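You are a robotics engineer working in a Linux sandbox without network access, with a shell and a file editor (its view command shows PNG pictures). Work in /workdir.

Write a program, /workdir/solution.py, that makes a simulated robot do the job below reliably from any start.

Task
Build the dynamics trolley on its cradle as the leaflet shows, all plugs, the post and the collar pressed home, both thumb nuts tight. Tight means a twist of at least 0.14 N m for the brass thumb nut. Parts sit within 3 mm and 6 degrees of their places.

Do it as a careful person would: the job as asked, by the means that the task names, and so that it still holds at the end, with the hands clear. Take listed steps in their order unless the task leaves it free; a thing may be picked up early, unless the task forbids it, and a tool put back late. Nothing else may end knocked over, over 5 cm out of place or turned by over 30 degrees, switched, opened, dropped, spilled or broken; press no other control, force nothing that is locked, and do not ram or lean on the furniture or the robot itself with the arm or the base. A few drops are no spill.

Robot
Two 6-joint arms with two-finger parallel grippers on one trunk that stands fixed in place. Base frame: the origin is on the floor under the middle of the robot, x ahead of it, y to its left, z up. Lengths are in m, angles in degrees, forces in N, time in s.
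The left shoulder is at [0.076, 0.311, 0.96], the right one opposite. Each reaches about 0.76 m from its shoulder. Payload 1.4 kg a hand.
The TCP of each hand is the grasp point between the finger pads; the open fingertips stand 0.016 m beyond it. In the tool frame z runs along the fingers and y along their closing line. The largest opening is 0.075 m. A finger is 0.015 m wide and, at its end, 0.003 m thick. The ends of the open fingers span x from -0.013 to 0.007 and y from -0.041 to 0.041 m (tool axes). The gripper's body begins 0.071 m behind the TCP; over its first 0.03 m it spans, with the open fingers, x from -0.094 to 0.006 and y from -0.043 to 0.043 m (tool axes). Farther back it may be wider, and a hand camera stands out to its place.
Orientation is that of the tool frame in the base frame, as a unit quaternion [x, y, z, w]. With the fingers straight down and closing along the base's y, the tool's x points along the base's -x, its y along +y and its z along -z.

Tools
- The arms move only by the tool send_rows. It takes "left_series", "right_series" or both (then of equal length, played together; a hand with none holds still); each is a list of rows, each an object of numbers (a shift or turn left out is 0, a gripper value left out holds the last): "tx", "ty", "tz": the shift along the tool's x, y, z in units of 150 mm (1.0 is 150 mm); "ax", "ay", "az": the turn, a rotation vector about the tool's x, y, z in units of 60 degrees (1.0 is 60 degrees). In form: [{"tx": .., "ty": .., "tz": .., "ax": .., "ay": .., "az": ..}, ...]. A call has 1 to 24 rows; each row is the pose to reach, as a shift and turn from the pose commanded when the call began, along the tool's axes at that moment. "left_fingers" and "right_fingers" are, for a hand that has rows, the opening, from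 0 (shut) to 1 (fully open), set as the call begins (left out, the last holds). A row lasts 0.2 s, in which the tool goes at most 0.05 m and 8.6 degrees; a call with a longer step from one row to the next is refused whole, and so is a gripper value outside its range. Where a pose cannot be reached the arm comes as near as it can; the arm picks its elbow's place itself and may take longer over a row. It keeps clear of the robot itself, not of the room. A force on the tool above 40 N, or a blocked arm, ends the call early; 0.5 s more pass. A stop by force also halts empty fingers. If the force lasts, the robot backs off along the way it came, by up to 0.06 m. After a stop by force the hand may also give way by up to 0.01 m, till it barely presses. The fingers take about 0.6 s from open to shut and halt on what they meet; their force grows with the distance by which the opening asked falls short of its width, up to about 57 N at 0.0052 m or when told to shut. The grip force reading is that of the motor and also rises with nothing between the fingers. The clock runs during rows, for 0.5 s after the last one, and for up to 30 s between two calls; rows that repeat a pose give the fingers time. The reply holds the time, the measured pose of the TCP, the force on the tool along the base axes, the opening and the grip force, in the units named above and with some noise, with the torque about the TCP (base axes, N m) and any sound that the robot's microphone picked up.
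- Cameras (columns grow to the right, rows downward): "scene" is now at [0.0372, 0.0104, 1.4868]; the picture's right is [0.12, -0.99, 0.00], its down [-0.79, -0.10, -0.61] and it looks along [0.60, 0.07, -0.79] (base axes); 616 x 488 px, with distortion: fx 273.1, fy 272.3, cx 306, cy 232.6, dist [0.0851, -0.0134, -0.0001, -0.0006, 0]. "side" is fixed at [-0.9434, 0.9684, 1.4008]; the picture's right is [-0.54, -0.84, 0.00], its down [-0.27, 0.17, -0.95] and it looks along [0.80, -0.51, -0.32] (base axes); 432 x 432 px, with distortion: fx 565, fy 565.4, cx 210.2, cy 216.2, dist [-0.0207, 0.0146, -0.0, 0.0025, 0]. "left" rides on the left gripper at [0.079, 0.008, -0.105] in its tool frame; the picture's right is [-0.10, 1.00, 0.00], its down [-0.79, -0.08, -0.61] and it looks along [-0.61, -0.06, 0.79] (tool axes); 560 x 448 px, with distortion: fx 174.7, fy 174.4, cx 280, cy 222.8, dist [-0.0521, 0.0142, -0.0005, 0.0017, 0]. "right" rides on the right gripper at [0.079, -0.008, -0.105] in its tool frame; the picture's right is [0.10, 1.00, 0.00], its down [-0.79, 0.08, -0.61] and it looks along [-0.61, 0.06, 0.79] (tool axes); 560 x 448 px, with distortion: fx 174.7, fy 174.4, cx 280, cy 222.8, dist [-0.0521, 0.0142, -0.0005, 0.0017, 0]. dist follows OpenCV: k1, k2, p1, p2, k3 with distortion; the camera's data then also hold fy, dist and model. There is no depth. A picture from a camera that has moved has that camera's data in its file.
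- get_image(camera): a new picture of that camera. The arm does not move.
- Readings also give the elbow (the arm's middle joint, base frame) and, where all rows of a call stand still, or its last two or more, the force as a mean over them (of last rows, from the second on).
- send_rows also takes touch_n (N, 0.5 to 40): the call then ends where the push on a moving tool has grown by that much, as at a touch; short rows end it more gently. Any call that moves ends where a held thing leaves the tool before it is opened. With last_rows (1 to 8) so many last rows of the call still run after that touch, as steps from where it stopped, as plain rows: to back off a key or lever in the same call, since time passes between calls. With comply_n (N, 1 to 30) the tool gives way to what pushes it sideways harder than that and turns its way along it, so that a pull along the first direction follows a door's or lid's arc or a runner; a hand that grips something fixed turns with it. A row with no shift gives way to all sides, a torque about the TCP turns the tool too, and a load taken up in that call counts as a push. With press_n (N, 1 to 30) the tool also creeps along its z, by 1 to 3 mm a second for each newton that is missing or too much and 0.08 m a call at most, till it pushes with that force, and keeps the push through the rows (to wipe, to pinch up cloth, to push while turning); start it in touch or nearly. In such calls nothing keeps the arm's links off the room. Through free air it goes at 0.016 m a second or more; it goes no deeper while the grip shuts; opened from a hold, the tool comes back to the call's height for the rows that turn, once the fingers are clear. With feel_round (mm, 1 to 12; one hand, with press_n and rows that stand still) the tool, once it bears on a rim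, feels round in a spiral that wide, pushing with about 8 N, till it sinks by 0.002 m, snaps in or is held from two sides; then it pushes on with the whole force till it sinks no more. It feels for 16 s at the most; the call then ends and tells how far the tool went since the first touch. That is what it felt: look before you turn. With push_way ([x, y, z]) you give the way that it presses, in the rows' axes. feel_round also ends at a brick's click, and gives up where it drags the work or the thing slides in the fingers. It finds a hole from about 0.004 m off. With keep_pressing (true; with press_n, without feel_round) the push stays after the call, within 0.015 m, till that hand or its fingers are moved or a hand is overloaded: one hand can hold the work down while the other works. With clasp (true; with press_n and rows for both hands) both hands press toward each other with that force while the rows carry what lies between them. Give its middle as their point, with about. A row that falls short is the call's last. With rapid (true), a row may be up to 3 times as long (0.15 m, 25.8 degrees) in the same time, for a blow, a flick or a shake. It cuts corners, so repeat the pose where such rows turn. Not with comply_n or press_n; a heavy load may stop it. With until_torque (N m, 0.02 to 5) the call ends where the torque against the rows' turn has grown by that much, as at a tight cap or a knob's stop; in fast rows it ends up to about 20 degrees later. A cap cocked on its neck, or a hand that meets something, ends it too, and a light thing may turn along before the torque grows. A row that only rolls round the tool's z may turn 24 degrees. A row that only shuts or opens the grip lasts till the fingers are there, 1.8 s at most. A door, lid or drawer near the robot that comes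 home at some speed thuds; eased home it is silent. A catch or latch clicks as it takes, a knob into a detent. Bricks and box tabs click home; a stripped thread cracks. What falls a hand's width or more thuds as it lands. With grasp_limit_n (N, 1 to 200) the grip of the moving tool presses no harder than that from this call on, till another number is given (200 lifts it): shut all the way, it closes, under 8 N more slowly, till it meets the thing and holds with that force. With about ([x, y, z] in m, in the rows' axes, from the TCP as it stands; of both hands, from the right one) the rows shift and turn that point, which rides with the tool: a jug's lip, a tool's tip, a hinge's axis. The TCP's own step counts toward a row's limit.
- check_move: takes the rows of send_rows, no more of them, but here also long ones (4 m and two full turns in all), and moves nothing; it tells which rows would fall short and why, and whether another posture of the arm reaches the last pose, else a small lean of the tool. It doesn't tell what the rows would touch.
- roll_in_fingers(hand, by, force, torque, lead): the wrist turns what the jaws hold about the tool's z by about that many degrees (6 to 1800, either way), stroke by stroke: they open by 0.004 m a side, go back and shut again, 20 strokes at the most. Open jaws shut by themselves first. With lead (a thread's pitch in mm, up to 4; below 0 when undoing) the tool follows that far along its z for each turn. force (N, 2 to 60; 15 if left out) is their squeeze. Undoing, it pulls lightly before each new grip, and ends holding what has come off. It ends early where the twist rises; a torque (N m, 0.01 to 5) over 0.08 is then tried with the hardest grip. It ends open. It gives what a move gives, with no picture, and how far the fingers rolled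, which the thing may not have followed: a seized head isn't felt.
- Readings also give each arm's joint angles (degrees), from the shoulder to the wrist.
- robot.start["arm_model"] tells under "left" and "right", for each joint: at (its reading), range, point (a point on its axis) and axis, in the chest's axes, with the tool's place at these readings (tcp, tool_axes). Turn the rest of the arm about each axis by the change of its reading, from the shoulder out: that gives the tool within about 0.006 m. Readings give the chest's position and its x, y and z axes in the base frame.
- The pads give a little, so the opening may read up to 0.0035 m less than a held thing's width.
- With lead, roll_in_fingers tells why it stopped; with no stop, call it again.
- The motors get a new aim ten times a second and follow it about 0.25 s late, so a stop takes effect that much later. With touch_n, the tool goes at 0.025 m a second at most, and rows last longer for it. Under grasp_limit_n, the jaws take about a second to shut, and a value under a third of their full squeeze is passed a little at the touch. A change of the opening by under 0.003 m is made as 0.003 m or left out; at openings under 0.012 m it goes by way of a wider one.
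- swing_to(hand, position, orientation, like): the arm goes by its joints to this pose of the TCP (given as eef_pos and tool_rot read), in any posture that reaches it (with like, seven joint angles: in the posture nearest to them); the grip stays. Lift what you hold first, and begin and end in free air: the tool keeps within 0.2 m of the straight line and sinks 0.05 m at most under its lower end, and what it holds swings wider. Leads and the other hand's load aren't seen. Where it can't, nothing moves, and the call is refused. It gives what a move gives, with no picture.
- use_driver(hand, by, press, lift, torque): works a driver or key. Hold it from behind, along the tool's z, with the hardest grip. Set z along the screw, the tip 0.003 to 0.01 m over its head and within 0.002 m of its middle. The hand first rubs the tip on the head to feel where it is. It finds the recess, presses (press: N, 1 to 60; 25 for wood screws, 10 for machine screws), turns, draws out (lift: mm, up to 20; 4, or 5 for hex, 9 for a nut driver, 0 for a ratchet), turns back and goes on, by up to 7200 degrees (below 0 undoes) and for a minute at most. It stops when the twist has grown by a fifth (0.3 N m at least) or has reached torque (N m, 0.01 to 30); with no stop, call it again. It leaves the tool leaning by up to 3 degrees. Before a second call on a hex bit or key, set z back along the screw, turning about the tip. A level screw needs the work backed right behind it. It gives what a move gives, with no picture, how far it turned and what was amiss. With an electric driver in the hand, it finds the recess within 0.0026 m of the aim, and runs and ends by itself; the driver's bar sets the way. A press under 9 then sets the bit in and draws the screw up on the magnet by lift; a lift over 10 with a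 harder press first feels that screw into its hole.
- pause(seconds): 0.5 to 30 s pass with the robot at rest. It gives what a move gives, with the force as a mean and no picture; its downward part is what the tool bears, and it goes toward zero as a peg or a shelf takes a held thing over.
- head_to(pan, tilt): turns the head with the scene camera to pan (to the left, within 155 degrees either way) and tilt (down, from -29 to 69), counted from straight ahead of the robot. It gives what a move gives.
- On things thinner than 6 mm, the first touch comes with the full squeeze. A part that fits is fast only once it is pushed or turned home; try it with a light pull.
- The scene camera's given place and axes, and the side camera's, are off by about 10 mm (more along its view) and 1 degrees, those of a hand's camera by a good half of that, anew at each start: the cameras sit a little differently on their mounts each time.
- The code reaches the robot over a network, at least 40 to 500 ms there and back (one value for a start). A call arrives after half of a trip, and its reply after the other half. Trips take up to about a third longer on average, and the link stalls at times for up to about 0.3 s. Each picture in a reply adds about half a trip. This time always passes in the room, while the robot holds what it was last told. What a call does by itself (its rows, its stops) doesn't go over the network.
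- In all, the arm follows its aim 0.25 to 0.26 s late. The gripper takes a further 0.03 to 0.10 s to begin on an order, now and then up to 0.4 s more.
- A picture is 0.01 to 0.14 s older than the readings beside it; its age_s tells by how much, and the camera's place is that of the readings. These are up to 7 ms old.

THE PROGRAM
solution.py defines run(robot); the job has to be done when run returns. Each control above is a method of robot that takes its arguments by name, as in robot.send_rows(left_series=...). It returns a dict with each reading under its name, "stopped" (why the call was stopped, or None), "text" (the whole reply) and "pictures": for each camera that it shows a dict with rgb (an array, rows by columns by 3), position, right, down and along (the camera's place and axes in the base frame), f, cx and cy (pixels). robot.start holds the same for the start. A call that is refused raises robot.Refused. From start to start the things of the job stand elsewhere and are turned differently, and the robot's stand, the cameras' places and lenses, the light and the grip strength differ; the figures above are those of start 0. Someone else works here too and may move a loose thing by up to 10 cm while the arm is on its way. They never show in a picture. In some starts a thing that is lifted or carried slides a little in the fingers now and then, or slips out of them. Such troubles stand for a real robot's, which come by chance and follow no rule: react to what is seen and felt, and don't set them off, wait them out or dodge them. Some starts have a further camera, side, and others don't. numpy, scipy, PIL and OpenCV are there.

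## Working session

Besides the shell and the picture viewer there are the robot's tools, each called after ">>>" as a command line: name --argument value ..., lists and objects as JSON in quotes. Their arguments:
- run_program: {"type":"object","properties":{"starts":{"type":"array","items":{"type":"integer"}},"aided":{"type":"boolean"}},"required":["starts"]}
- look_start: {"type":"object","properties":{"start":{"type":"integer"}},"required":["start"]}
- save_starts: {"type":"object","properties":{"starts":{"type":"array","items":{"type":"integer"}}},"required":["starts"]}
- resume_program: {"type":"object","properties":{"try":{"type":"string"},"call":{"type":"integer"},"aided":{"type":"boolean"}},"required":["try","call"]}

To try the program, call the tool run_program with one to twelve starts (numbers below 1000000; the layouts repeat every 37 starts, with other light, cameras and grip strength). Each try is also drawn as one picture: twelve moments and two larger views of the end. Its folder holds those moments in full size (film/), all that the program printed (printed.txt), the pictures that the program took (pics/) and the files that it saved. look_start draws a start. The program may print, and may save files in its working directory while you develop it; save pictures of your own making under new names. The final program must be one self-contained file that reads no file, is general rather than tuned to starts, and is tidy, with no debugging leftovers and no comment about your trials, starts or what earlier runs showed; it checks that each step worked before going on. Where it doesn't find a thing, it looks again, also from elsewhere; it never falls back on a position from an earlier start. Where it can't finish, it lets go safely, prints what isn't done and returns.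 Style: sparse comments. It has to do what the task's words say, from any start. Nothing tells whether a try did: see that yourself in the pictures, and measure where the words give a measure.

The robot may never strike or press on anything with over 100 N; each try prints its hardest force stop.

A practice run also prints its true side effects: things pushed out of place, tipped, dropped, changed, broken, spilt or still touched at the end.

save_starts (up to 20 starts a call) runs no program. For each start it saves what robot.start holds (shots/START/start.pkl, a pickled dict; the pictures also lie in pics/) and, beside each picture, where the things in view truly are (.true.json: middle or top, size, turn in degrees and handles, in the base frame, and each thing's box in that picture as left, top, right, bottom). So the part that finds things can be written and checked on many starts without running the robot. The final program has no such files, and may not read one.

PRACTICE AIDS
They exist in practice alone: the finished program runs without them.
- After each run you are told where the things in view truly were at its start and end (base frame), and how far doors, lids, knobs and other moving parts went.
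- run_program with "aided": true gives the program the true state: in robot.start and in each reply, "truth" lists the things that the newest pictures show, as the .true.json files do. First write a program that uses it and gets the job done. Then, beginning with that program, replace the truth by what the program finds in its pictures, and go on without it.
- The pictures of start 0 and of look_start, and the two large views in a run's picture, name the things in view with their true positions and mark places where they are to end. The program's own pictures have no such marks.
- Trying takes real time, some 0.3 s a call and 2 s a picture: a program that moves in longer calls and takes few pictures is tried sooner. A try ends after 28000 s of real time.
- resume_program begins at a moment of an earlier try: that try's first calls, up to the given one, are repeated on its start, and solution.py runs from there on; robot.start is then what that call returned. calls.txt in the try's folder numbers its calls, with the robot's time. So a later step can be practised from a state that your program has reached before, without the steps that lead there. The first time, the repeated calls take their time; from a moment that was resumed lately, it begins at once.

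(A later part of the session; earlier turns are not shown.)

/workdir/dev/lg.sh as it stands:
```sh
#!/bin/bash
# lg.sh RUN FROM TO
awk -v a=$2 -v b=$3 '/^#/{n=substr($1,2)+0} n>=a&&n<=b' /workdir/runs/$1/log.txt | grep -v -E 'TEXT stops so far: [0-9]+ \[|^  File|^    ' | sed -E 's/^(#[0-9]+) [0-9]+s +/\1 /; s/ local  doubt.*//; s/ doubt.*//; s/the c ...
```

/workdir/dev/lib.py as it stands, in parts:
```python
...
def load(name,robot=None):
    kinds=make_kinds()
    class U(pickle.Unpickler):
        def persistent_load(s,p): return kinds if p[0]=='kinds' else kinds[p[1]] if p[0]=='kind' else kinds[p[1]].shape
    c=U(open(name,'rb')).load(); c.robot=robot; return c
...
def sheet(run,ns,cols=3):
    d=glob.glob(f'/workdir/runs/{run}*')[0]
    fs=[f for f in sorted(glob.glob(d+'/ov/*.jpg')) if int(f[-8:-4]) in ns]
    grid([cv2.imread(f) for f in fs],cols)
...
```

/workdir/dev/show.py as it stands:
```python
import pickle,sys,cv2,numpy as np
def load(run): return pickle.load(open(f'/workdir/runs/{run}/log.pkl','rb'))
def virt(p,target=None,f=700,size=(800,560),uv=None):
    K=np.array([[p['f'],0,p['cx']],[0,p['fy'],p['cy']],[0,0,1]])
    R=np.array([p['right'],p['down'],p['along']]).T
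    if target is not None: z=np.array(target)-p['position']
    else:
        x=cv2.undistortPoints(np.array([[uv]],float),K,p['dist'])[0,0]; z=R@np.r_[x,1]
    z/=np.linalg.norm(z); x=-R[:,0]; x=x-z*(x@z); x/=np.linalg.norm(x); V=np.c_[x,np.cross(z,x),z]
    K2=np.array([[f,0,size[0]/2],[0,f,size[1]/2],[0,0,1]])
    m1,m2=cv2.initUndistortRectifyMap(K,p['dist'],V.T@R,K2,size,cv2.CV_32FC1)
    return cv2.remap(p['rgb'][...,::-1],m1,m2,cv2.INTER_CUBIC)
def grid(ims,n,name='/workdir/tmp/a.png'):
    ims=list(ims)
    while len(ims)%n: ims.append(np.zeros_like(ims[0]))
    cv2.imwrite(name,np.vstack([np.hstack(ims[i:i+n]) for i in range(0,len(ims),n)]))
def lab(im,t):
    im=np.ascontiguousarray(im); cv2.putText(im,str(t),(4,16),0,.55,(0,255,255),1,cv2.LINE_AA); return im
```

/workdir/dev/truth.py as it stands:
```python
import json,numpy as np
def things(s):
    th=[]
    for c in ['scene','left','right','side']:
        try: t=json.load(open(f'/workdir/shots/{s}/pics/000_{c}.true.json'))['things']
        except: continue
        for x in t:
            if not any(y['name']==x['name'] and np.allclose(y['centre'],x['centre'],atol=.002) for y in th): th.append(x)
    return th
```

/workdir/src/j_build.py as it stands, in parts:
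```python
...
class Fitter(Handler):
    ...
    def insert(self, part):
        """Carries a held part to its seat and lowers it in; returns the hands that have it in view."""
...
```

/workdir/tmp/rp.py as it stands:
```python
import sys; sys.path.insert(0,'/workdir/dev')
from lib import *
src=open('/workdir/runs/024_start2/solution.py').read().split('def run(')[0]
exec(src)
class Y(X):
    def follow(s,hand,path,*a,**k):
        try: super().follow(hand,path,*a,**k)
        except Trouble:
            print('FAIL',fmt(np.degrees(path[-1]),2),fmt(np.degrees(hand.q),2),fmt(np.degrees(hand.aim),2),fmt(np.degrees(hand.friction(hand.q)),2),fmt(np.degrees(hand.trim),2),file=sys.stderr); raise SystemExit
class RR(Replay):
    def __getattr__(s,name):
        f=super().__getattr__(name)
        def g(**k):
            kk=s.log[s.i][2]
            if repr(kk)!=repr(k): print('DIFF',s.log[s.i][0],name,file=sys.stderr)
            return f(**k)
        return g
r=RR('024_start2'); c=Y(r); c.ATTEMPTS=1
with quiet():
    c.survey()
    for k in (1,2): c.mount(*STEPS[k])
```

```bash
cd /workdir/tmp/rp && python3 ../rp.py 2>&1 | head -5; cd /workdir; diff -r src tmp/src_023 | head -5; ls -la src runs/024_start2/; python3 tmp/held.py 024_start2 1 18
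```

```text
DIFF 7 send_rows
DIFF 9 send_rows
DIFF 11 send_rows
DIFF 12 send_rows
DIFF 14 send_rows
diff -r src/b_models.py tmp/src_023/b_models.py
4c4
< STEEL, ALLOY, FINGER, WALL = (160, 157, 155), (150, 148, 152), (68, 67, 67), (220, 215, 210)
---
> STEEL, ALLOY, FINGER = (160, 157, 155), (150, 148, 152), (68, 67, 67)
runs/024_start2/:
total 34984
drwxr-xr-x  5 agent agent     4096 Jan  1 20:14 .
drwxr-xr-x 38 agent agent     4096 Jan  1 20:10 ..
-rw-r--r--  1 agent agent     3041 Jan  1  1970 calls.txt
drwxr-xr-x  2 agent agent     4096 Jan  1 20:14 film
-rw-r--r--  1 agent agent  1179195 Jan  1  1970 film.png
-rw-r--r--  1 agent agent 34588860 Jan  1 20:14 log.pkl
-rw-r--r--  1 agent agent     9594 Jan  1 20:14 log.txt
drwxr-xr-x  2 agent agent     4096 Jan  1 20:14 ov
drwxr-xr-x  2 agent agent     4096 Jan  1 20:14 pics
-rw-r--r--  1 agent agent       46 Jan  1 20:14 printed.txt
-rw-r--r--  1 agent agent     5087 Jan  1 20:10 solution.py

src:
total 128
drwxr-xr-x 2 agent agent  4096 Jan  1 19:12 .
drwxr-xr-x 9 agent agent  4096 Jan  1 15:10 ..
-rw-r--r-- 1 agent agent  8138 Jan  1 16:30 a_geom.py
-rw-r--r-- 1 agent agent 10174 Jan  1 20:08 b_models.py
-rw-r--r-- 1 agent agent  7241 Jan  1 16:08 c_view.py
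-rw-r--r-- 1 agent agent  3448 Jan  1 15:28 d_chain.py
-rw-r--r-- 1 agent agent  8170 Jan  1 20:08 e_belief.py
-rw-r--r-- 1 agent agent  5914 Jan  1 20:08 f_hand.py
-rw-r--r-- 1 agent agent 13456 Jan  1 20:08 g_cell.py
-rw-r--r-- 1 agent agent 13293 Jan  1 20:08 h_find.py
-rw-r--r-- 1 agent agent 10468 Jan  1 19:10 i_plan.py
-rw-r--r-- 1 agent agent 13480 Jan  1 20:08 j_build.py
-rw-r--r-- 1 agent agent  4838 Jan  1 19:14 k_turn.py
-rw-r--r-- 1 agent agent  3659 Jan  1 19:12 l_run.py
2 swing left [0.12 -0.07 -0.24 0.18 -0.23 -0.34]
3 swing left [0.11 -0.07 -0.23 0.19 -0.22 -0.35]
4 swing right [0.18 0.37 0.45 -1.59 -0.07 1.53]
7 l 12 t10.6 q [1.9 59.7 33.9 75.8 101.3 -40.2] dq [30.7 51.0 -61.5 -0.1 11.1 -11.8] aim-q [-0.09 0.58 0.65 -0.55 0.94 -0.88] F [-7.1 -1.1 -0.8] 75.0 
     ["left joints allow a turn about the tool's z of: [70.0, -20.0]"]
9 l 16 t15.2 q [33.8 51.8 50.1 65.0 97.1 -94.4] dq [31.9 -7.9 16.2 -10.8 -4.1 -54.2] aim-q [0.18 -1.61 0.50 -0.67 -0.55 -0.73] F [6.4 -4.5 0.8] 75.0 
     ["left joints allow a turn about the tool's z of: [20.0, -30.0]"]
11 l 23 t21.2 q [-28.7 8.6 95.0 76.3 89.9 -28.9] dq [-62.5 -43.3 44.9 11.3 -7.2 65.4] aim-q [-0.31 -0.90 0.79 0.32 -0.50 0.70] F [2.5 2.3 1.4] 75.0 
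     ["left joints allow a turn about the tool's z of: [90.0, -150.0]"]
12 r 14 t24.9 q [21.5 48.3 57.5 75.0 104.8 -54.3] dq [50.3 39.9 -37.6 -1.5 14.7 -25.0] aim-q [-0.01 0.60 -0.12 0.15 0.81 -0.58] F [-3.5 -0.8 -0.9] 75.0 
     ["right joints allow a turn about the tool's z of: [180.0, -60.0]"]
14 r 11 t28.6 q [48.7 63.8 37.5 60.2 112.4 -68.4] dq [27.2 15.6 -19.9 -14.9 7.6 -14.1] aim-q [-0.05 1.66 -1.87 0.02 0.95 -0.73] F [-5.2 -5.9 -0.2] 75.0 
     ["right joints allow a turn about the tool's z of: [10.0, -40.0]"]
16 r 22 t34.5 q [-28.8 8.8 95.1 76.4 90.0 -28.8] dq [-77.5 -55.1 57.6 16.2 -22.4 39.6] aim-q [-0.20 -1.22 0.80 0.21 -0.59 0.71] F [2.4 -1.1 0.1] 75.0 
     ["right joints allow a turn about the tool's z of: [150.0, -90.0]"]
17 l 16 t40.9 q [-26.3 50.8 60.7 67.8 90.4 57.1] dq [2.5 42.3 -34.4 -8.7 0.5 85.8] aim-q [0.59 1.48 -1.69 0.06 0.63 1.14] F [-5.9 -2.7 -0.4] 23.9 
     ["left joints allow a turn about the tool's z of: [180.0, -60.0]"]
```

```bash
cd /workdir/tmp/rp && sed -i "s/if repr(kk)!=repr(k): print('DIFF',s.log\[s.i\]\[0\],name,file=sys.stderr)/for key in k:\n                if key.endswith('_series'):\n                    a=np.array([list(w.values()) for w in k[key]]); b=np.array([list(w.values()) for w in kk[key]]); d=np.abs(a[-1]-b[-1]).max()\n                    if d>1e-4: print('DIFF',s.log[s.i][0],len(a),len(b),d,file=sys.stderr)/" ../rp.py && python3 ../rp.py 2>&1 | (head -8; echo; tail -6)
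```

```text
Traceback (most recent call last):
  File "/workdir/tmp/rp/../rp.py", line 24, in <module>
    for k in (1,2): c.mount(*STEPS[k])
                    ~~~~~~~^^^^^^^^^^^
  File "/workdir/src/l_run.py", line 59, in mount
    self.bring(part, 0.5 * attempt)
    ~~~~~~~~~~^^^^^^^^^^^^^^^^^^^^^
  File "/workdir/src/l_run.py", line 28, in bring
```

```bash
cd /workdir/tmp/rp && python3 ../rp.py > out.txt 2>&1; tail -12 out.txt; cat ../rp.py | sed -n 10,22p
```

```text
                      ~~~~~~~~~~~^^^^^^
  File "<string>", line 51, in insert
  File "/workdir/dev/lib.py", line 58, in call
    r=super().call(control,**k)
  File "/workdir/src/g_cell.py", line 92, in call
    reply = control(**arguments)
  File "/workdir/tmp/rp/../rp.py", line 17, in g
    a=np.array([list(w.values()) for w in k[key]]); b=np.array([list(w.values()) for w in kk[key]]); d=np.abs(a[-1]-b[-1]).max()
                                                                                                       ~~~~~~~~~~~~~~~~~~~~~~~^^
    return umr_maximum(a, axis, None, out, keepdims, initial, where)
ValueError: zero-size array to reduction operation maximum which has no identity
class RR(Replay):
    def __getattr__(s,name):
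        f=super().__getattr__(name)
        def g(**k):
            kk=s.log[s.i][2]
            for key in k:
                if key.endswith('_series'):
                    a=np.array([list(w.values()) for w in k[key]]); b=np.array([list(w.values()) for w in kk[key]]); d=np.abs(a[-1]-b[-1]).max()
                    if d>1e-4: print('DIFF',s.log[s.i][0],len(a),len(b),d,file=sys.stderr)
            return f(**k)
        return g
r=RR('024_start2'); c=Y(r); c.ATTEMPTS=1
with quiet():
```

```bash
cd /workdir/tmp/rp && sed -i "s/if key.endswith('_series'):/if key.endswith('_series') and k[key][0]:/" ../rp.py && python3 ../rp.py > out.txt 2>&1; head -8 out.txt; echo; tail -6 out.txt; cd /workdir; python3 - <<'E'
import pickle
st,log=pickle.load(open('runs/024_start2/log.pkl','rb'))
for n,name,k,r in log:
    if n in (138,139): print(n,k if n==138 else k['right_series'][-1]); print(r['text'])
E
```

```text
DIFF 44 3 3 0.00012661750525314042
DIFF 47 3 3 0.0004083688927501994
DIFF 48 2 2 0.0003497043538042508
DIFF 49 2 2 0.0005388393333570773
DIFF 51 2 2 0.0008093881920801013
DIFF 53 2 2 0.0001630637136651042
DIFF 57 3 3 0.0006740673598748526
DIFF 60 3 3 0.03851407492561672

DIFF 132 2 2 0.0016516576442010544
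DIFF 133 2 2 0.001900244922980316
DIFF 135 8 8 0.00023744607927411732
DIFF 137 23 23 0.0044975914712502285
DIFF 139 21 21 0.0002922156339600912
FAIL [11.71 54.23 91.06 -36.50 48.23 47.18] [11.47 52.49 93.59 -38.26 48.60 47.92] [11.75 55.60 90.12 -37.57 47.70 47.86] [0.07 1.44 0.75 1.17 0.61 0.59] [-0.03 -0.09 -0.19 0.09 0.09 0.09]
138 {'right_series': [{'tx': 0.0, 'ty': 0.0, 'tz': 0.0, 'ax': 0.0, 'ay': 0.0, 'az': 0.0}], 'right_fingers': 0.17333333333333334}
time_s: 235.0
left_eef_pos: [0.5801, 0.0435, 0.8378]
left_tool_rot: [0.037, 0.962, -0.014, 0.269]
left_ft_force: [0.8, -1.2, -1.3]
left_mean force: [0.55, -0.41, -0.85]
left_ft_torque: [0.02, 0.07, -0.03]
left_opening: 0.0595
left_grasp_force: 51.1
left_joint angles: [28.1, 59.5, 0.0, 50.4, 40.9, 101.6, 20.7]
left_elbow: [0.2782, 0.1841, 1.094]
right_eef_pos: [0.2817, -0.451, 0.979]
right_tool_rot: [0.006, 1.0, 0.009, 0.01]
right_ft_force: [1.4, -1.3, 1.2]
right_mean force: [1.34, -1.1, 0.87]
right_ft_torque: [0.0, 0.07, -0.03]
right_opening: 0.0136
right_grasp_force: 0.0
right_joint angles: [-30.5, 6.9, 0.0, 97.4, 75.3, 88.6, -29.8]
right_elbow: [0.1041, -0.3262, 1.2221]
right joints allow a turn about the tool's z of: [160.0, -90.0]
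chest position: [0.0003, -0.0002, 0.9599]
chest axes: [[1.0, 0.0, -0.0001], [0.0, 1.0, 0.0], [0.0001, 0.0, 1.0]]
head pan, tilt: [0.1, 52.0]
139 {'tx': -2.1008315978511587, 'ty': 2.6537110979700818, 'tz': 0.8681348031335946, 'ax': -1.0766519004366089, 'ay': -0.6688373049856258, 'az': 0.07977823307788688}
time_s: 240.2
left_eef_pos: [0.5797, 0.0438, 0.8367]
left_tool_rot: [0.036, 0.962, -0.014, 0.269]
left_ft_force: [0.1, -0.5, -1.3]
left_ft_torque: [0.03, 0.06, 0.01]
left_opening: 0.0595
left_grasp_force: 51.1
left_joint angles: [28.1, 59.5, 0.0, 50.5, 40.9, 101.6, 20.7]
left_elbow: [0.2782, 0.1841, 1.094]
right_eef_pos: [0.5977, -0.0541, 0.8686]
right_tool_rot: [0.039, 0.783, 0.521, 0.337]
right_ft_force: [-4.6, -0.1, 1.9]
right_ft_torque: [-0.04, 0.02, -0.01]
right_opening: 0.0136
right_grasp_force: 0.1
right_joint angles: [11.4, 52.5, 0.0, 93.5, -38.3, 48.6, 47.9]
right_elbow: [0.285, -0.2539, 1.121]
right joints allow a turn about the tool's z of: [60.0, -160.0]
chest position: [0.0003, -0.0002, 0.9599]
chest axes: [[1.0, 0.0, 0.0], [0.0, 1.0, 0.0], [0.0, 0.0, 1.0]]
head pan, tilt: [0.1, 52.0]
```

```bash
cd /workdir && ls runs | tr '\n' ' '; for r in 015 016 017 018; do echo "== $r"; grep -hE 'DONE|PLAN|attempt|Trouble' runs/${r}_*/log.txt runs/${r}_*/printed.txt 2>/dev/null | cut -c1-120 | head -24; done
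```

```text
004_start2 005_start0 006_start7 007_start7 008_start5 009_start5 010_start0 011_start1 011_start2 012_start2 013_start0 013_start6 014_start7 015_start7 016_start2 016_start7 017_start7 018_start7 019_start7 020_start7 021_start7 022_start11 022_start14 022_start2 023_start0 023_start19 023_start2 023_start23 023_start33 023_start7 024_start0 024_start19 024_start2 024_start23 024_start33 024_start7 == 015
#116 202s PLAN keeper 5.7 [('l', 40, 8), ('r', 17, 92)] 3s
#181 311s DONE 3 keeper
#187 322s PLAN keeper 6.6 [('r', 40, 37), ('l', 17, 83)] 1s
    c.mount(*STEPS[k]); c.say('DONE',k,STEPS[k][0]); dump(c,f's{r.n}.pkl')
    raise Trouble(f'the {hand.name} fingers missed the {part.name}')
lib.Trouble: the right fingers missed the keeper
lib.Trouble: the right fingers missed the keeper
== 016
#16 34s PLAN wheel set 3.0 [('l', 7, 30)] 2s
    c.mount(*STEPS[k]); c.say('DONE',k,STEPS[k][0]); dump(c,f's{r.n}.pkl')
    raise Trouble(f'the {part.name} does not go in')
lib.Trouble: the wheel set does not go in
#16 35s PLAN wheel set 1.3 [('l', 7, 5)] 2s
#55 100s DONE 0 wheel set
#55 100s PLAN wheel set 1.3 [('l', 7, 5)] 2s
#92 165s DONE 1 wheel set
#92 165s PLAN ballast 1.4 [('l', 60, 10)] 1s
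#145 244s DONE 2 ballast
#152 260s PLAN keeper 6.7 [('l', 40, 3), ('r', 17, 93)] 2s
#210 352s DONE 3 keeper
#217 367s PLAN keeper 6.7 [('l', 40, 5), ('r', 17, 86)] 1s
#276 467s DONE 4 keeper
#276 467s PLAN tow eye 3.3 [('r', 31, 40)] 1s
#315 530s DONE 5 tow eye
#315 530s PLAN buffer 1.1 [('r', 31, 1)] 2s
#360 600s DONE 6 buffer
#360 600s PLAN deck 1.4 [('l', 54, 10)] 2s
#397 664s DONE 7 deck
lib.Trouble: the wheel set does not go in
#397 664s DONE 7 deck
== 017
#397 0s PLAN nut 2.5 [('l', 22, 20)] 1s
== 018
#397 0s PLAN nut 2.4 [('l', 21, 20)] 1s
```

```bash
cd /workdir && bash dev/lg.sh 016_start7 360 397 | head -50; bash dev/lg.sh 018_start7 397 440 | head -40
```

```text
#360 offset [-0.1 -0.1 0.4][-0.3 0.3 0]  
#360 DONE 6 buffer
#360 PLAN deck 1.4 [('l', 54, 10)] 2s
#362 look l board 0.67 deck 0.76
#364 look l board 0.66 deck 0.77
#370 settle 1.88 in 5
#371 closed 53.8/54.0 [0.4 -0.5 1.3][-0.1 -0.1 0]
#372 look l board 0.66 deck 0.76
#374 look l deck 0.78 deck 0.78 local [-0.9 -0.1 1.9][0.2 0 -0.1]
#379 look l cradle 0.60 deck 0.77 local [-0.9 0 1.9][0.4 0 -0.1]
#380 look r cradle 0.53 deck 0.68 local [-0.9 0 1.8][0.5 0 -0.1]
#382 look l cradle 0.62 deck 0.75 local [-0.9 0 1.8][0.5 0 0]
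#383 look r cradle 0.56 deck 0.71 local [-0.9 0 1.8][0.5 0 -0.1]
#386 settle 0.59 in 3
#386 offset [0.8 -0.3 21.1][0 -0.6 -0.1] [0.7 -0.9 -1.0] 53.8
#386 offset [0.8 -0.3 21.1][0 -0.6 -0.1] [0.7 -0.9 -1.0] 53.8
#387 offset [-1.5 1.3 10.8][0.8 0.3 0] [-2.5 1.6 -0.6] 53.8
#388 offset [-1.3 -0.3 0.5][0.3 0.4 -0.1] [0.2 -0.5 0.1] 53.8
#388 offset [-1.3 -0.3 0.5][0.3 0.4 -0.1] [0.2 -0.5 0.1] 53.8
#389 offset [-0.7 -0.5 0][-0.2 0.1 -0.1] [3.9 -3.1 -0.6] 53.8
#392 offset [-0.9 -0.7 0.1][-0.1 0 -0.2] [-1.0 0.2 -1.3] 53.8
#395 look l cradle 0.67 deck 0.71
#396 look r cradle 0.52 deck 0.52
#397 offset [-0.8 -1.1 -0.2][-0.1 -0.3 0]  
#397 DONE 7 deck
#397 PLAN nut 2.4 [('l', 21, 20)] 1s
#399 look l board 0.81 nut 0.80
#401 look l board 0.81 nut 0.81
#405 settle 0.96 in 3
#406 closed 20.2/21.0 [1.3 0.6 -0.2][0.3 0.4 -0.1]
#407 look l board 0.81 nut 0.74
#409 look l nut 0.69 nut 0.69 local [2.3 0.5 2.8][-0.2 -1.1 0]
#414 look l cradle 0.64 nut 0.75 local [2.6 0.7 2.7][-0.1 -1.5 0.2]
#415 look r cradle 0.87 nut 0.42 local [2.0 0.4 3.1][-0.3 -1.8 0.7]
#417 look l cradle 0.65 nut 0.75 local [2.1 0.6 3.0][-0.1 -1.8 0.9]
#418 look r cradle 0.87 nut 0.46 local [2.1 0.6 3.1][-0.2 -1.7 1.6]
#423 settle 0.88 in 5
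#423 offset [0.7 -0.8 8.8][-0.6 -0.4 -0.2] [1.5 -0.9 0.3] 20.0
#423 offset [0.7 -0.8 8.8][-0.6 -0.4 -0.2] [1.5 -0.9 0.3] 20.0
#424 offset [-0.4 0.8 5.6][-0.3 0.1 -0.1] [0.3 -0.3 1.3] 20.0
#425 offset [0.9 -0.3 1.1][-0.2 -0.3 0.1] [-0.3 -0.2 1.6] 19.6
#425 offset [0.9 -0.3 1.1][-0.2 -0.3 0.1] [-0.3 -0.2 1.6] 19.6
#426 offset [0.3 -0.1 -0.3][-0.2 0 0] [-0.5 0.7 3.3] 19.6
#429 offset [0.6 -0.3 -0.2][-0.3 0 0] [-2.5 0.1 -1.7] 19.6
#432 look l cradle 0.57 nut 0.76
#433 look r cradle 0.85 nut 0.75
#435 offset [-0.2 0.1 -0.4][0.2 0.4 2.2]  
#435 strokes left 10 1.9090959104164224e-06 [0.5 -0.9 20.0]
#437 look l cradle 0.70 nut 0.63
#439 look l cradle 0.52 nut 0.62
```

View /workdir/runs/016_start7/film.png

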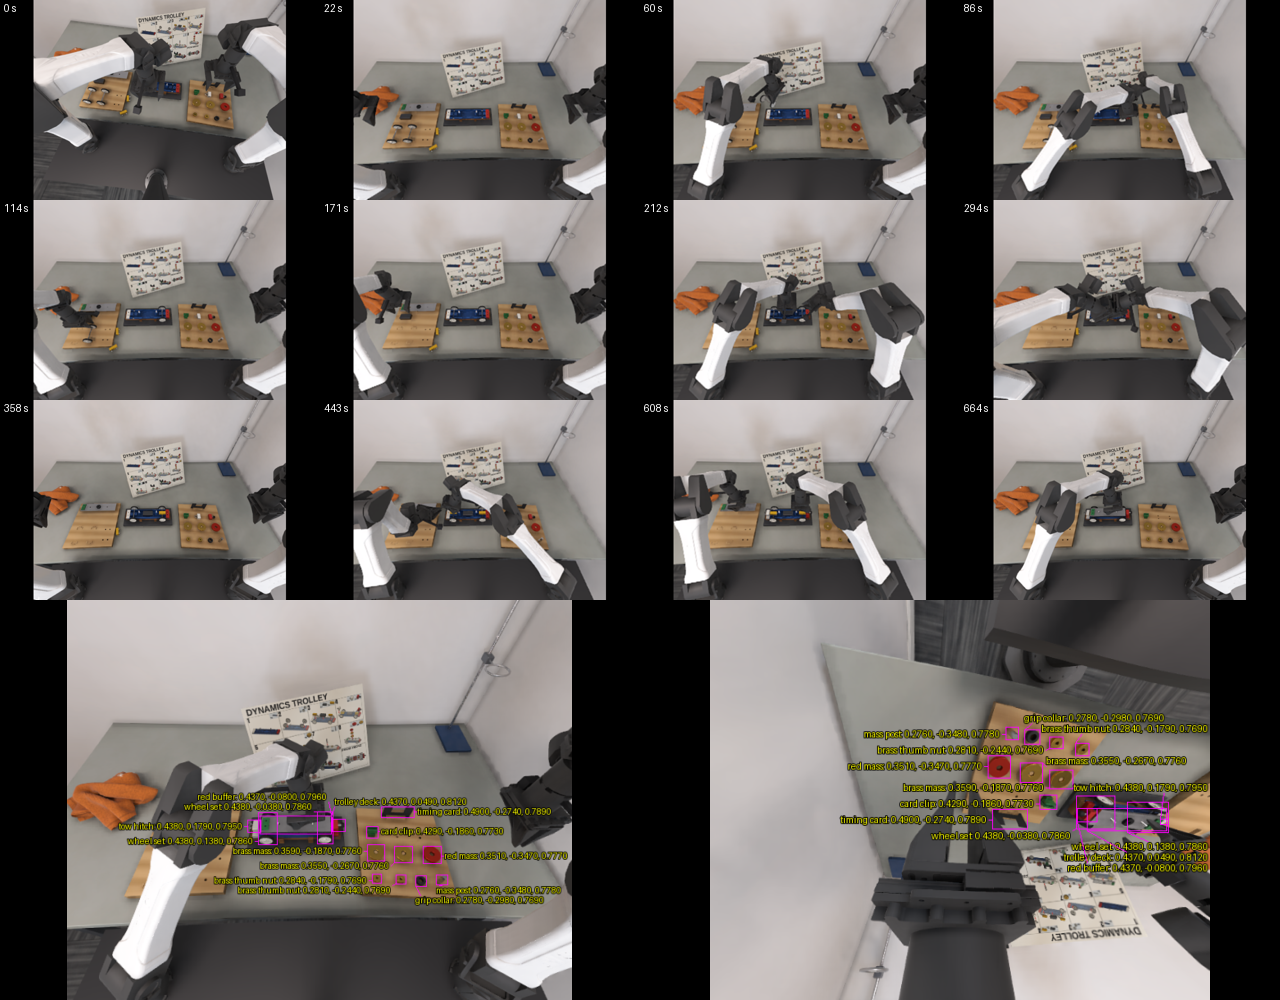

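```bash
cd /workdir && grep -hE 'snap' runs/02[34]_*/log.txt runs/01[56]*/log.txt | cut -c1-170; for s in 7 23 33; do echo == $s; grep -E 'press|RESULT|lean|attempt' runs/024_start$s/log.txt | cut -c1-130; done
```

```text
#202 326s    TEXT heard: snap [-0.3 0.6 23.9]
#300 490s    TEXT heard: snap [-0.5 0.2 23.7]
#335 690s    TEXT heard: snap [-2.4 -0.3 16.2]
#206 356s    TEXT heard: snap [1.4 2.5 30.4]
#290 514s    TEXT heard: snap [-1.7 1.2 23.8]
#486 740s    TEXT heard: snap [-1.8 0.3 21.3]
#374 730s    TEXT heard: snap [1.3 -0.7 23.7]
#171 286s    TEXT heard: snap
#202 338s    TEXT heard: snap [-0.7 -0.3 23.2]
#268 452s    TEXT heard: snap [1.4 0.6 15.8]
#308 518s    TEXT heard: snap [-1.2 0.4 14.6]
#353 587s    TEXT heard: snap [0.1 0.3 23.1]
== 7
#29 68s lean 0 [29 39 87 61 90 -63]
#44 99s RESULT wheel set 0 feel [-2.0 -0.1 1.8] T[-3.4 -2.6 3.1] tilt9 0
#56 114s RESULT wheel set 1 own [-1.2 1.2 5.0] T[-2.3 -1.7 4.1] tilt5 0
#67 134s RESULT wheel set 2 feel [-0.6 -0.5 1.8] T[-1.3 -2.7 1.1] tilt7 0
#81 150s RESULT wheel set 3 own [-1.2 -0.1 0.5] T[-2.2 -2.7 -1.0] tilt4 0
#94 181s RESULT wheel set 4 feel [1.0 -0.9 9.9] T[0.6 -2.6 9.0] tilt9 0
#113 203s RESULT wheel set 5 own [0.2 -0.1 0.6] T[-0.4 -2.5 -1.1] tilt6 0
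#114 206s press 3 [-0.9 0.2 0.3] [-1.0 1.1 4.9] T[-0.4 -2.5 -1.1] tilt6
#137 252s lean 12 [32 50 67 59 96 30]
#153 284s RESULT ballast 0 feel [-0.6 -1.1 6.6] T[-3.0 -2.9 7.3] tilt10 0
The ballast, attempt 1: the ballast does not show in the fingers.
== 23
#33 66s lean 0 [21 45 76 60 91 -70]
#49 95s RESULT wheel set 0 feel [-0.3 -0.6 1.5] T[-1.3 -1.3 0.4] tilt4 0
#69 113s RESULT wheel set 1 own [-0.5 -0.4 0.6] T[-1.4 -2.1 -0.5] tilt5 0
#81 140s RESULT wheel set 2 feel [-4.0 -0.6 5.6] T[-3.6 -1.0 5.7] tilt7 0
#94 151s RESULT wheel set 3 own [0.6 -0.6 0.0] T[0.2 -1.0 -0.2] tilt3 0
#106 178s RESULT wheel set 4 feel [1.5 0.5 6.1] T[0.2 -0.1 6.9] tilt6 0
#120 190s RESULT wheel set 5 own [-0.8 -0.9 2.4] T[-1.7 -0.9 1.9] tilt5 0
#121 192s press 3 [-0.9 -1.2 -0.8] [-0.6 0.4 4.0] T[-1.7 -1.9 -0.1] tilt5
#142 233s lean 1 [26 51 66 63 91 25]
#155 258s RESULT ballast 0 feel [-0.5 -1.5 6.7] T[-0.8 -2.4 7.1] tilt1 0
#176 276s RESULT ballast 1 own [-0.3 -0.3 7.2] T[0.2 -1.4 8.0] tilt3 0
#189 304s RESULT ballast 2 feel [-1.4 5.2 7.0] T[-1.8 4.7 8.0] tilt4 0
#209 321s RESULT ballast 3 own [-2.3 2.8 6.3] T[-3.8 1.7 7.0] tilt4 0
#221 348s RESULT ballast 4 feel [2.3 0.8 7.2] T[1.2 -0.2 8.0] tilt5 0
#239 364s RESULT ballast 5 own [-0.7 0.7 4.7] T[-2.8 0.8 6.0] tilt5 0
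#240 366s press 3 [-0.3 1.2 3.4] [0.8 1.0 2.4] T[-2.8 0.8 6.0] tilt5
The ballast, attempt 1: the ballast is not home.
#272 421s lean 0 [42 59 50 70 90 -50]
#287 449s RESULT buffer 0 feel [-0.1 -0.2 3.4] T[0.1 -0.3 3.9] tilt3 0
#301 461s RESULT buffer 1 own [0.5 0.9 3.7] T[1.0 -1.2 7.8] tilt0 0
#315 490s RESULT buffer 2 feel [0.2 0.1 3.7] T[0.8 -0.4 4.7] tilt2 0
#329 503s RESULT buffer 3 own [-0.1 -0.1 4.5] T[0.7 -0.3 4.7] tilt1 0
#344 532s RESULT buffer 4 feel [0.4 0.7 4.3] T[1.7 -0.4 7.6] tilt3 0
#366 553s RESULT buffer 5 own [-0.0 0.4 8.1] T[-0.5 -0.4 8.6] tilt6 0
#367 555s press 6 [-1.3 0.0 5.4] [-2.7 -1.5 10.5] T[-0.5 -0.4 8.6] tilt6
#368 556s press 9 [-1.6 -0.0 4.6] [0.5 0.7 16.5] T[-0.5 -0.4 8.6] tilt6
#369 557s press 12 [-2.1 0.2 2.5] [0.6 0.1 18.4] T[-0.5 -0.4 7.6] tilt6
#370 558s press 15 [-2.8 -0.6 -0.3] [0.9 1.9 23.0] T[-0.5 -0.4 5.6] tilt6
#371 559s press 18 [-3.9 -0.8 -2.2] [2.8 2.1 25.9] T[-1.5 -0.4 5.6] tilt6
#372 560s press 21 [-4.5 -0.9 -4.2] [0.4 1.8 29.5] T[-1.5 -0.4 5.6] tilt6
#373 561s press 24 [-5.6 -1.9 -8.4] [2.5 1.9 32.0] T[-1.5 -0.4 4.6] tilt6
The buffer, attempt 1: the buffer is not home.
#401 618s lean 10 [28 42 83 60 100 -60]
#412 642s RESULT keeper 0 feel [-0.9 0.4 4.1] T[1.1 0.7 5.8] tilt3 0
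#428 656s RESULT keeper 1 own [-0.1 1.2 8.3] T[1.3 0.7 8.6] tilt3 0
#439 681s RESULT keeper 2 feel [-0.1 1.1 6.4] T[1.3 0.6 7.6] tilt5 0
#457 697s RESULT keeper 3 own [-0.6 0.6 6.6] T[1.4 0.6 7.5] tilt1 0
#468 723s RESULT keeper 4 feel [-1.1 0.7 3.1] T[0.4 0.6 3.5] tilt5 0
#482 735s RESULT keeper 5 own [-0.9 0.8 4.2] T[0.5 -0.5 6.4] tilt4 0
#483 737s press 6 [-0.8 -0.6 1.3] [2.1 -0.7 11.7] T[1.5 0.5 5.4] tilt4
#484 738s press 9 [-1.1 -1.2 -2.4] [-0.4 -0.4 13.3] T[1.5 0.5 2.4] tilt4
#485 739s press 12 [-1.5 -1.4 -3.4] [-0.8 -0.9 18.7] T[1.5 0.5 2.4] tilt4
#486 740s press 15 [-1.5 -1.2 -3.9] [-1.8 0.3 21.3] T[1.5 0.5 2.4] tilt4
== 33
#35 85s lean 30 [24 66 37 64 64 -66]
#51 121s RESULT wheel set 0 feel [-0.1 -0.6 0.9] T[-1.9 -0.0 0.9] tilt32 0
#65 140s RESULT wheel set 1 own [-0.5 -0.1 -0.1] T[-2.5 1.0 -0.2] tilt29 0
#79 176s RESULT wheel set 2 feel [0.7 -0.5 -0.2] T[-1.2 0.1 -0.2] tilt29 0
#92 194s RESULT wheel set 3 own [-1.3 0.4 -0.0] T[-3.0 1.0 -0.2] tilt30 0
#102 224s RESULT wheel set 4 feel [0.7 -0.6 0.1] T[-1.3 -0.0 -0.2] tilt33 0
#117 245s RESULT wheel set 5 own [-0.5 0.2 0.0] T[-2.7 1.0 -0.3] tilt30 0
#118 249s press 3 [-1.9 0.2 -2.0] [1.3 -1.3 5.9] T[-2.7 1.0 -0.3] tilt30
#140 298s lean 50 [42 62 56 20 121 28]
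#156 334s RESULT ballast 0 feel [6.1 -3.9 7.2] T[1.3 -2.7 6.9] tilt11 0
#171 356s RESULT ballast 1 own [0.2 0.4 0.1] T[-3.7 0.3 0.8] tilt2 0
#181 373s RESULT ballast 2 feel [0.5 -0.4 -0.2] T[-2.8 -0.8 0.8] tilt2 0
#198 397s RESULT ballast 3 own [1.0 2.9 6.4] T[-2.8 2.3 6.8] tilt2 0
#211 418s RESULT ballast 4 feel [1.0 0.6 -0.6] T[-3.9 0.3 -0.3] tilt1 0
#230 446s RESULT ballast 5 own [-0.2 -1.2 6.6] T[-4.9 -1.7 7.7] tilt5 0
#231 450s press 3 [-1.9 -1.1 4.4] [-1.0 2.2 2.3] T[-4.9 -1.7 7.7] tilt5
The ballast, attempt 1: the ballast is not home.
The buffer, attempt 1: the right fingers do not get to the buffer.
#273 534s lean 31 [30 62 46 44 106 24]
#285 565s RESULT keeper 0 feel [-1.6 2.0 8.9] T[-4.6 2.9 9.2] tilt12 0
#306 596s RESULT keeper 1 own [-0.6 0.2 6.5] T[-1.9 0.8 7.2] tilt4 0
#318 629s RESULT keeper 2 feel [1.4 -3.5 9.4] T[-0.0 -3.2 10.2] tilt11 0
#338 658s RESULT keeper 3 own [-1.0 0.2 6.9] T[-2.2 -0.2 7.2] tilt6 0
#349 690s RESULT keeper 4 feel [-2.7 2.0 9.7] T[-4.2 2.7 9.2] tilt15 0
#369 720s RESULT keeper 5 own [-1.2 0.3 6.2] T[-2.4 0.7 6.2] tilt3 0
#370 724s press 6 [-3.5 0.2 2.4] [0.2 0.7 9.7] T[-2.4 0.7 5.2] tilt3
#371 726s press 9 [-4.9 -0.0 -0.4] [-2.8 1.1 13.4] T[-2.4 0.7 4.2] tilt3
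#372 727s press 12 [-6.0 0.3 -2.5] [0.7 -0.6 18.8] T[-2.4 0.7 3.2] tilt3
#373 729s press 15 [-8.1 1.3 -5.7] [-0.1 0.5 20.7] T[-2.4 0.7 3.2] tilt3
#374 730s press 18 [-9.1 0.9 -9.7] [1.3 -0.7 23.7] T[-1.4 0.7 0.2] tilt3
```

```bash
cd /workdir && bash dev/lg.sh 024_start33 232 256 | head -30; python3 tmp/held.py 024_start33 236 250 | grep -v allow; ls runs/024_start33/ov | awk -F. '$1>=236 && $1<=255' | tr '\n' ' '
```

```text
#236 look l cradle 0.47 ballast 0.63
#237 look r cradle 0.32 ballast 0.47
#238 offset [-0.9 -1.3 6.1] 0.8  
The ballast, attempt 1: the ballast is not home.
Traceback (most recent call last):
lib.Trouble: the ballast could not be fitted
#242 PLAN buffer 1.5 [('r', 17, 20)] 2s
#244 look r board 0.74 buffer 0.69
#246 look r board 0.69 buffer 0.63
#252 settle 5.32 in 5
#252 closed 28.8/17.4 [0.9 -3.7 -3.6][0.6 0.6 0.3]
The buffer, attempt 1: the right fingers do not get to the buffer.
Traceback (most recent call last):
lib.Trouble: the buffer could not be fitted
238 r 20 t463.9 q [-28.6 8.0 94.6 76.7 89.9 -27.9] dq [-32.5 -58.1 28.5 91.1 57.7 -61.0] aim-q [-0.16 -0.98 0.94 0.36 0.78 -0.81] F [3.5 -1.7 0.6] 12.8 
239 swing left [-0.02 -0.22 -0.10 0.13 -0.15 -0.06]
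240 swing right [-0.10 -0.16 -0.08 0.09 0.07 -0.19]
241 l 2 t467.8 q [40.2 64.2 41.7 35.5 118.2 28.9] dq [0.0 -0.0 -0.0 -0.0 -0.0 0.0] aim-q [-0.03 -0.17 -0.04 0.08 -0.13 -0.06] F [-0.1 0.3 -0.2] 71.4 
242 r 2 t469.3 q [-28.6 8.0 94.7 76.8 90.1 -28.3] dq [0.0 0.0 -0.0 -0.0 -0.0 0.0] aim-q [-0.17 -0.12 -0.05 0.04 0.02 -0.16] F [-0.8 1.2 -0.8] 12.8 
243 r 12 t474.8 q [-15.1 49.2 69.3 41.3 85.0 -16.7] dq [13.5 41.2 -25.4 -35.5 -5.1 11.6] aim-q [0.13 1.46 -1.68 -0.24 -0.55 0.19] F [-7.6 2.8 0.1] 28.8 
245 r 4 t477.8 q [-15.1 54.0 66.9 39.7 85.4 -17.4] dq [0.0 4.8 -2.5 -1.6 0.4 -0.7] aim-q [0.38 1.51 -1.44 -0.45 0.72 -0.52] F [-5.7 1.0 0.2] 28.8 
247 r 4 t480.6 q [-14.9 56.9 64.0 39.8 86.2 -17.1] dq [0.2 2.9 -2.8 0.2 0.8 0.3] aim-q [0.41 1.79 -1.12 -0.98 0.11 0.28] F [-8.5 1.5 1.4] 28.8 
248 r 2 t482.0 q [-14.9 57.0 63.6 40.2 86.1 -17.1] dq [0.0 0.1 -0.4 0.4 -0.1 0.0] aim-q [0.44 0.21 -0.71 -1.45 -0.97 0.28] F [-4.4 -0.1 0.7] 28.8 
249 r 2 t483.4 q [-14.9 57.3 63.3 40.5 86.1 -17.1] dq [0.0 0.3 -0.3 0.3 0.0 -0.0] aim-q [0.50 1.55 -0.37 -1.47 -0.38 0.31] F [-8.1 0.4 2.5] 28.8 
250 r 2 t484.9 q [-14.8 57.2 63.3 40.5 86.2 -17.1] dq [0.0 -0.0 -0.0 -0.0 0.1 0.0] aim-q [0.56 0.33 -0.36 -1.23 -0.47 0.30] F [-1.2 -1.4 1.7] 28.8 
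0236.jpg 0237.jpg 0244.jpg 0246.jpg 
```

```bash
cd /workdir && python3 -c "
import sys; sys.path.insert(0,'dev')
from lib import *
sheet('024_start33',[244,246],2)
st,log=pickle.load(open('runs/024_start33/log.pkl','rb'))
for n,name,k,r in log:
    if 243<=n<=254: print(n,[ (t['centre'],t['yaw'],t['tilt']) for t in r.get('truth',[]) if 'buffer' in t['name']], r.get('right_eef_pos'))
"
```

```text
243 [([0.578, -0.44, 0.766], -89.0, 0)] [0.5503, -0.4303, 0.8273]
244 [([0.578, -0.44, 0.766], -89.0, 0)] None
245 [([0.578, -0.44, 0.766], -89.0, 0)] [0.5577, -0.4336, 0.7997]
246 [([0.578, -0.44, 0.766], -89.0, 0)] None
247 [([0.58, -0.44, 0.766], -85.0, 4)] [0.5636, -0.4359, 0.7883]
248 [([0.58, -0.44, 0.766], -85.0, 4)] [0.5642, -0.4356, 0.7892]
249 [([0.58, -0.44, 0.766], -85.0, 4)] [0.564, -0.4354, 0.7883]
250 [([0.58, -0.44, 0.766], -85.0, 4)] [0.5642, -0.4354, 0.7887]
251 [([0.58, -0.44, 0.766], -85.0, 4)] [0.5642, -0.4351, 0.7887]
252 [([0.58, -0.44, 0.766], -84.0, 3)] [0.5643, -0.435, 0.7887]
253 [([0.58, -0.44, 0.766], -84.0, 3)] [0.5643, -0.435, 0.7888]
254 [([0.58, -0.44, 0.766], -84.0, 3)] [0.5635, -0.4368, 0.7893]
```

View /workdir/tmp/a.png

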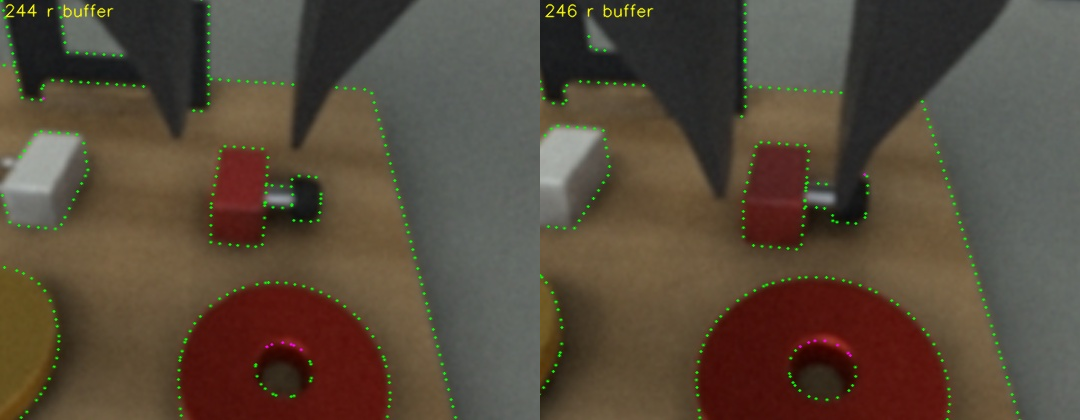

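```bash
cd /workdir && cat tmp/shade.py; ls -la tmp/set*.pkl; grep -l "set{" tmp/*.py
```

```text
import sys; sys.path.insert(0,'/workdir/dev')
from lib import *
st=pickle.load(open('/workdir/shots/0/start.pkl','rb'))
class R: start=st
c=Finder(R()); B=c.bodies()
def scene(e): return [(hand_shape(HANDS[k],round(e['open'][k]*4)/4) if k<2 else b.shape,T) for k,(b,T) in enumerate(zip(B,e['poses']))]
if __name__=='__main__':
  stats=collections.defaultdict(list)
  for s in (7,2,0,33,19,23):
    D=pickle.load(open(f'tmp/set{s}.pkl','rb')); rows=collections.defaultdict(list)
    for e in D[:60]:
        p=Picture(e['data']); sc=scene(e); cam=e['cam']
        uv=np.stack(np.meshgrid(np.arange(2,560,3.),np.arange(2,448,3.)),-1); rays=p.rays(uv)@cam[:3,:3].T
        body,solid,col=cast(cam[:3,3],rays,sc); rgb=lookup(p.rgb,uv).reshape(-1,3)
        nz=np.zeros(len(rays)); face=np.zeros(len(rays)); dep=np.zeros(len(rays))
        for b,k in set(zip(body,solid)):
            if b<0: continue
            m=(body==b)&(solid==k); sh,T=sc[b]; pl=sh.solids[k].planes; o=apply(inv(T),cam[:3,3]); d=rays[m]@T[:3,:3]
            rate=pl[:,:3]@d.T; t=-(pl[:,:3]@o+pl[:,3])[:,None]/np.where(rate==0,1e-12,rate); t=np.where(rate<0,t,-np.inf); f=t.argmax(0); nz[m]=(pl[f,:3]@T[:3,:3].T)[:,2]; dep[m]=t.max(0)
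        key=(body*1000+solid*10+np.round(nz*2)+2).reshape(uv.shape[:2]).astype(np.float32)
        inner=(cv2.erode(key,np.ones((3,3)))==cv2.dilate(key,np.ones((3,3)))).ravel()&(col[:,0]>=0)&(dep<450)
        tab=inner&(body==len(B)-2)
        if tab.sum()<50: continue
        ref=np.median(rgb[tab],0)/np.array(GREY)
        for b in list(set(e['wanted']))+[0,1]:
            for cc in set(map(tuple,col[inner&(body==b)])):
                for z in (-1,-.5,0,.5,1):
                    m=inner&(body==b)&(col==cc).all(1)&(np.round(nz*2)/2==z)
                    if m.sum()>=4: rows[(B[b].name if b>1 else 'hand',tuple(int(x) for x in cc),z)].append(np.median(rgb[m],0)/ref)
    for k,v in rows.items():
        if len(v)>=2: stats[k].append((s,np.median(v,0),np.std(np.log(np.array(v).sum(1))),len(v)))
  for k in sorted(stats):
    v=stats[k]
    if len(v)>=3:
        m=np.median([x[1] for x in v],0); print(k,'obs',fmt(m,0),'ratio',f'{m.sum()/sum(k[1]):.2f}','per start',fmt([x[1].sum()/sum(k[1]) for x in v],2),'sd',f'{np.mean([x[2] for x in v]):.2f}')
-rw-r--r-- 1 agent agent 31909424 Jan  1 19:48 tmp/set0.pkl
-rw-r--r-- 1 agent agent 89648452 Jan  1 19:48 tmp/set19.pkl
-rw-r--r-- 1 agent agent 36467413 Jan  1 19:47 tmp/set2.pkl
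-rw-r--r-- 1 agent agent 54701676 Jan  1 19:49 tmp/set23.pkl
-rw-r--r-- 1 agent agent 77491875 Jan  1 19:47 tmp/set33.pkl
-rw-r--r-- 1 agent agent 72166488 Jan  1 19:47 tmp/set7.pkl
tmp/mkset.py
tmp/shade.py
```

```bash
cd /workdir && cat tmp/mkset.py; time python3 tmp/shade.py
```

```text
import sys; sys.path.insert(0,'/workdir/dev'); sys.path.insert(0,'/workdir/tmp')
from lib023 import *
class C(Builder):
    def look(s,hand,*wanted):
        before=[b.pose for b in s.bodies()]
        sc=super().look(hand,*wanted); s.keep(hand,wanted,sc); return sc
    def keep(s,hand,wanted,sc):
        B=s.bodies(); p=hand.picture
        out.append(dict(n=s.robot.n,hand=hand.name,data=s.robot.log[s.robot.i-1][3]['pictures'][hand.name],cam=hand.camera.pose,poses=[b.pose for b in B],open=[h.opening for h in s.hands],
          wanted=[B.index(b) for b in wanted],scores={B.index(b):v for b,v in sc.items()},held=[B.index(h.held) if h.held else None for h in s.hands],truth=s.robot.truth))
    def check_hold(s,part,*o):
        try: super().check_hold(part,*o)
        finally:
            if out[-1]['n']==s.robot.n: out[-1]['poses']=[b.pose for b in s.bodies()]; out[-1]['wanted'].append(s.bodies().index(part))
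for st in sys.argv[1:]:
    out=[]; r=Replay(f'023_start{st}'); c=C(r)
    try:
        c.survey()
        for k in range(17): c.mount(*STEPS[k])
    except Exception as e: print(st,'end',r.n,repr(e)[:100])
    pickle.dump(out,open(f'tmp/set{st}.pkl','wb')); print(st,len(out),flush=True)
('ballast', (66, 65, 70), 0) obs [53 52 51] ratio 0.78 per start [0.55 0.78 0.52 1.06 0.83 0.80] sd 0.29
('ballast', (66, 65, 70), 1) obs [63 63 64] ratio 0.94 per start [0.96 1.11 0.88 1.40 0.93 0.90] sd 0.22
('board', (175, 132, 86), 0) obs [104 83 57] ratio 0.62 per start [0.69 0.90 0.53 0.62 0.54] sd 0.13
('board', (175, 132, 86), 1) obs [174 139 93] ratio 1.03 per start [1.05 1.05 1.02 1.08 1.00 1.01] sd 0.14
('brass mass', (150, 116, 40), 1) obs [144 113 48] ratio 1.00 per start [1.44 1.02 0.97 0.89 0.86 1.16] sd 0.09
('chassis', (40, 72, 132), 0) obs [19 39 71] ratio 0.53 per start [0.56 0.70 0.47 0.52 0.56 0.46] sd 0.29
('chassis', (40, 72, 132), 1) obs [28 40 65] ratio 0.55 per start [0.56 0.76 0.51 0.51 0.55 0.57] sd 0.33
('chassis', (160, 157, 155), 0) obs [118 116 112] ratio 0.73 per start [0.69 0.73 0.63 0.76 0.84] sd 0.27
('chassis', (165, 38, 35), 0) obs [139 32 20] ratio 0.80 per start [0.63 0.97 0.83 0.73 0.80] sd 0.55
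('chassis', (165, 38, 35), 1) obs [182 52 44] ratio 1.17 per start [1.14 1.43 0.93 0.93 1.20 1.23] sd 0.16
('chassis', (212, 208, 202), 0) obs [48 49 54] ratio 0.24 per start [0.23 0.86 0.19 0.64 0.26 0.23] sd 0.29
('chassis', (212, 208, 202), 1) obs [218 213 198] ratio 1.01 per start [1.03 0.99 0.98 0.89 1.04 1.08] sd 0.10
('cradle', (70, 69, 70), 0) obs [52 53 52] ratio 0.75 per start [0.72 0.79 0.81 0.59 0.83 0.69] sd 0.12
('cradle', (70, 69, 70), 1) obs [57 57 58] ratio 0.82 per start [0.85 0.79 0.76 0.82 0.82 0.87] sd 0.16
('cradle', (112, 70, 38), 0) obs [90 60 36] ratio 0.85 per start [0.84 0.96 0.85 0.76 0.82 0.95] sd 0.26
('cradle', (112, 70, 38), 1) obs [120 82 52] ratio 1.15 per start [1.16 1.24 0.96 1.03 1.16 1.17] sd 0.17
('deck', (40, 39, 41), 0) obs [31 31 32] ratio 0.79 per start [0.61 0.79 1.14] sd 0.05
('deck', (40, 39, 41), 1) obs [47 47 47] ratio 1.18 per start [1.20 0.96 1.16 1.77 1.16 1.18] sd 0.03
('deck', (40, 110, 55), 1) obs [58 114 68] ratio 1.17 per start [1.18 1.20 1.51 1.16 1.11] sd 0.13
('deck', (150, 148, 152), 0) obs [114 91 69] ratio 0.61 per start [0.58 0.89 0.59] sd 0.14
('deck', (150, 148, 152), 1) obs [156 153 150] ratio 1.02 per start [1.03 0.96 1.05 1.37 1.01 0.97] sd 0.14
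('hand', (68, 67, 67), -1) obs [45 43 42] ratio 0.65 per start [0.88 0.97 0.52 0.51 0.54 0.75] sd 0.15
('hand', (68, 67, 67), -0.5) obs [48 44 42] ratio 0.66 per start [0.62 0.74 0.59 0.68 0.76 0.64] sd 0.25
('hand', (68, 67, 67), 0) obs [61 58 56] ratio 0.87 per start [0.85 0.79 0.66 0.91 0.91 0.88] sd 0.27
('hand', (68, 67, 67), 0.5) obs [48 47 45] ratio 0.69 per start [0.69 0.66 0.59 0.77 0.68 0.95] sd 0.23
('hand', (68, 67, 67), 1) obs [50 50 49] ratio 0.73 per start [0.61 0.73 0.84 0.86 0.61] sd 0.27
('keeper', (195, 145, 25), 0) obs [155 117 28] ratio 0.82 per start [0.80 0.85 0.83 0.55] sd 0.16
('keeper', (195, 145, 25), 1) obs [192 156 51] ratio 1.09 per start [0.93 1.15 1.24 1.35 1.08 1.13] sd 0.18
('wheel set', (40, 39, 41), 0) obs [27 26 24] ratio 0.65 per start [0.54 0.63 0.66 0.82 0.71 0.55] sd 0.24
('wheel set', (40, 39, 41), 0.5) obs [35 34 33] ratio 0.85 per start [0.87 0.74 0.84 0.97 0.78 0.93] sd 0.23
('wheel set', (40, 39, 41), 1) obs [41 40 38] ratio 0.99 per start [0.99 0.92 0.98 0.98 1.15 1.01] sd 0.28
('wheel set', (180, 173, 162), 1) obs [127 125 116] ratio 0.72 per start [0.72 0.50 0.93] sd 0.17
('wheel set', (190, 183, 172), 0) obs [146 147 142] ratio 0.80 per start [0.86 0.93 0.67 0.81 0.78 0.73] sd 0.29
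real	0m19.038s
user	0m36.995s
sys	0m0.367s
```

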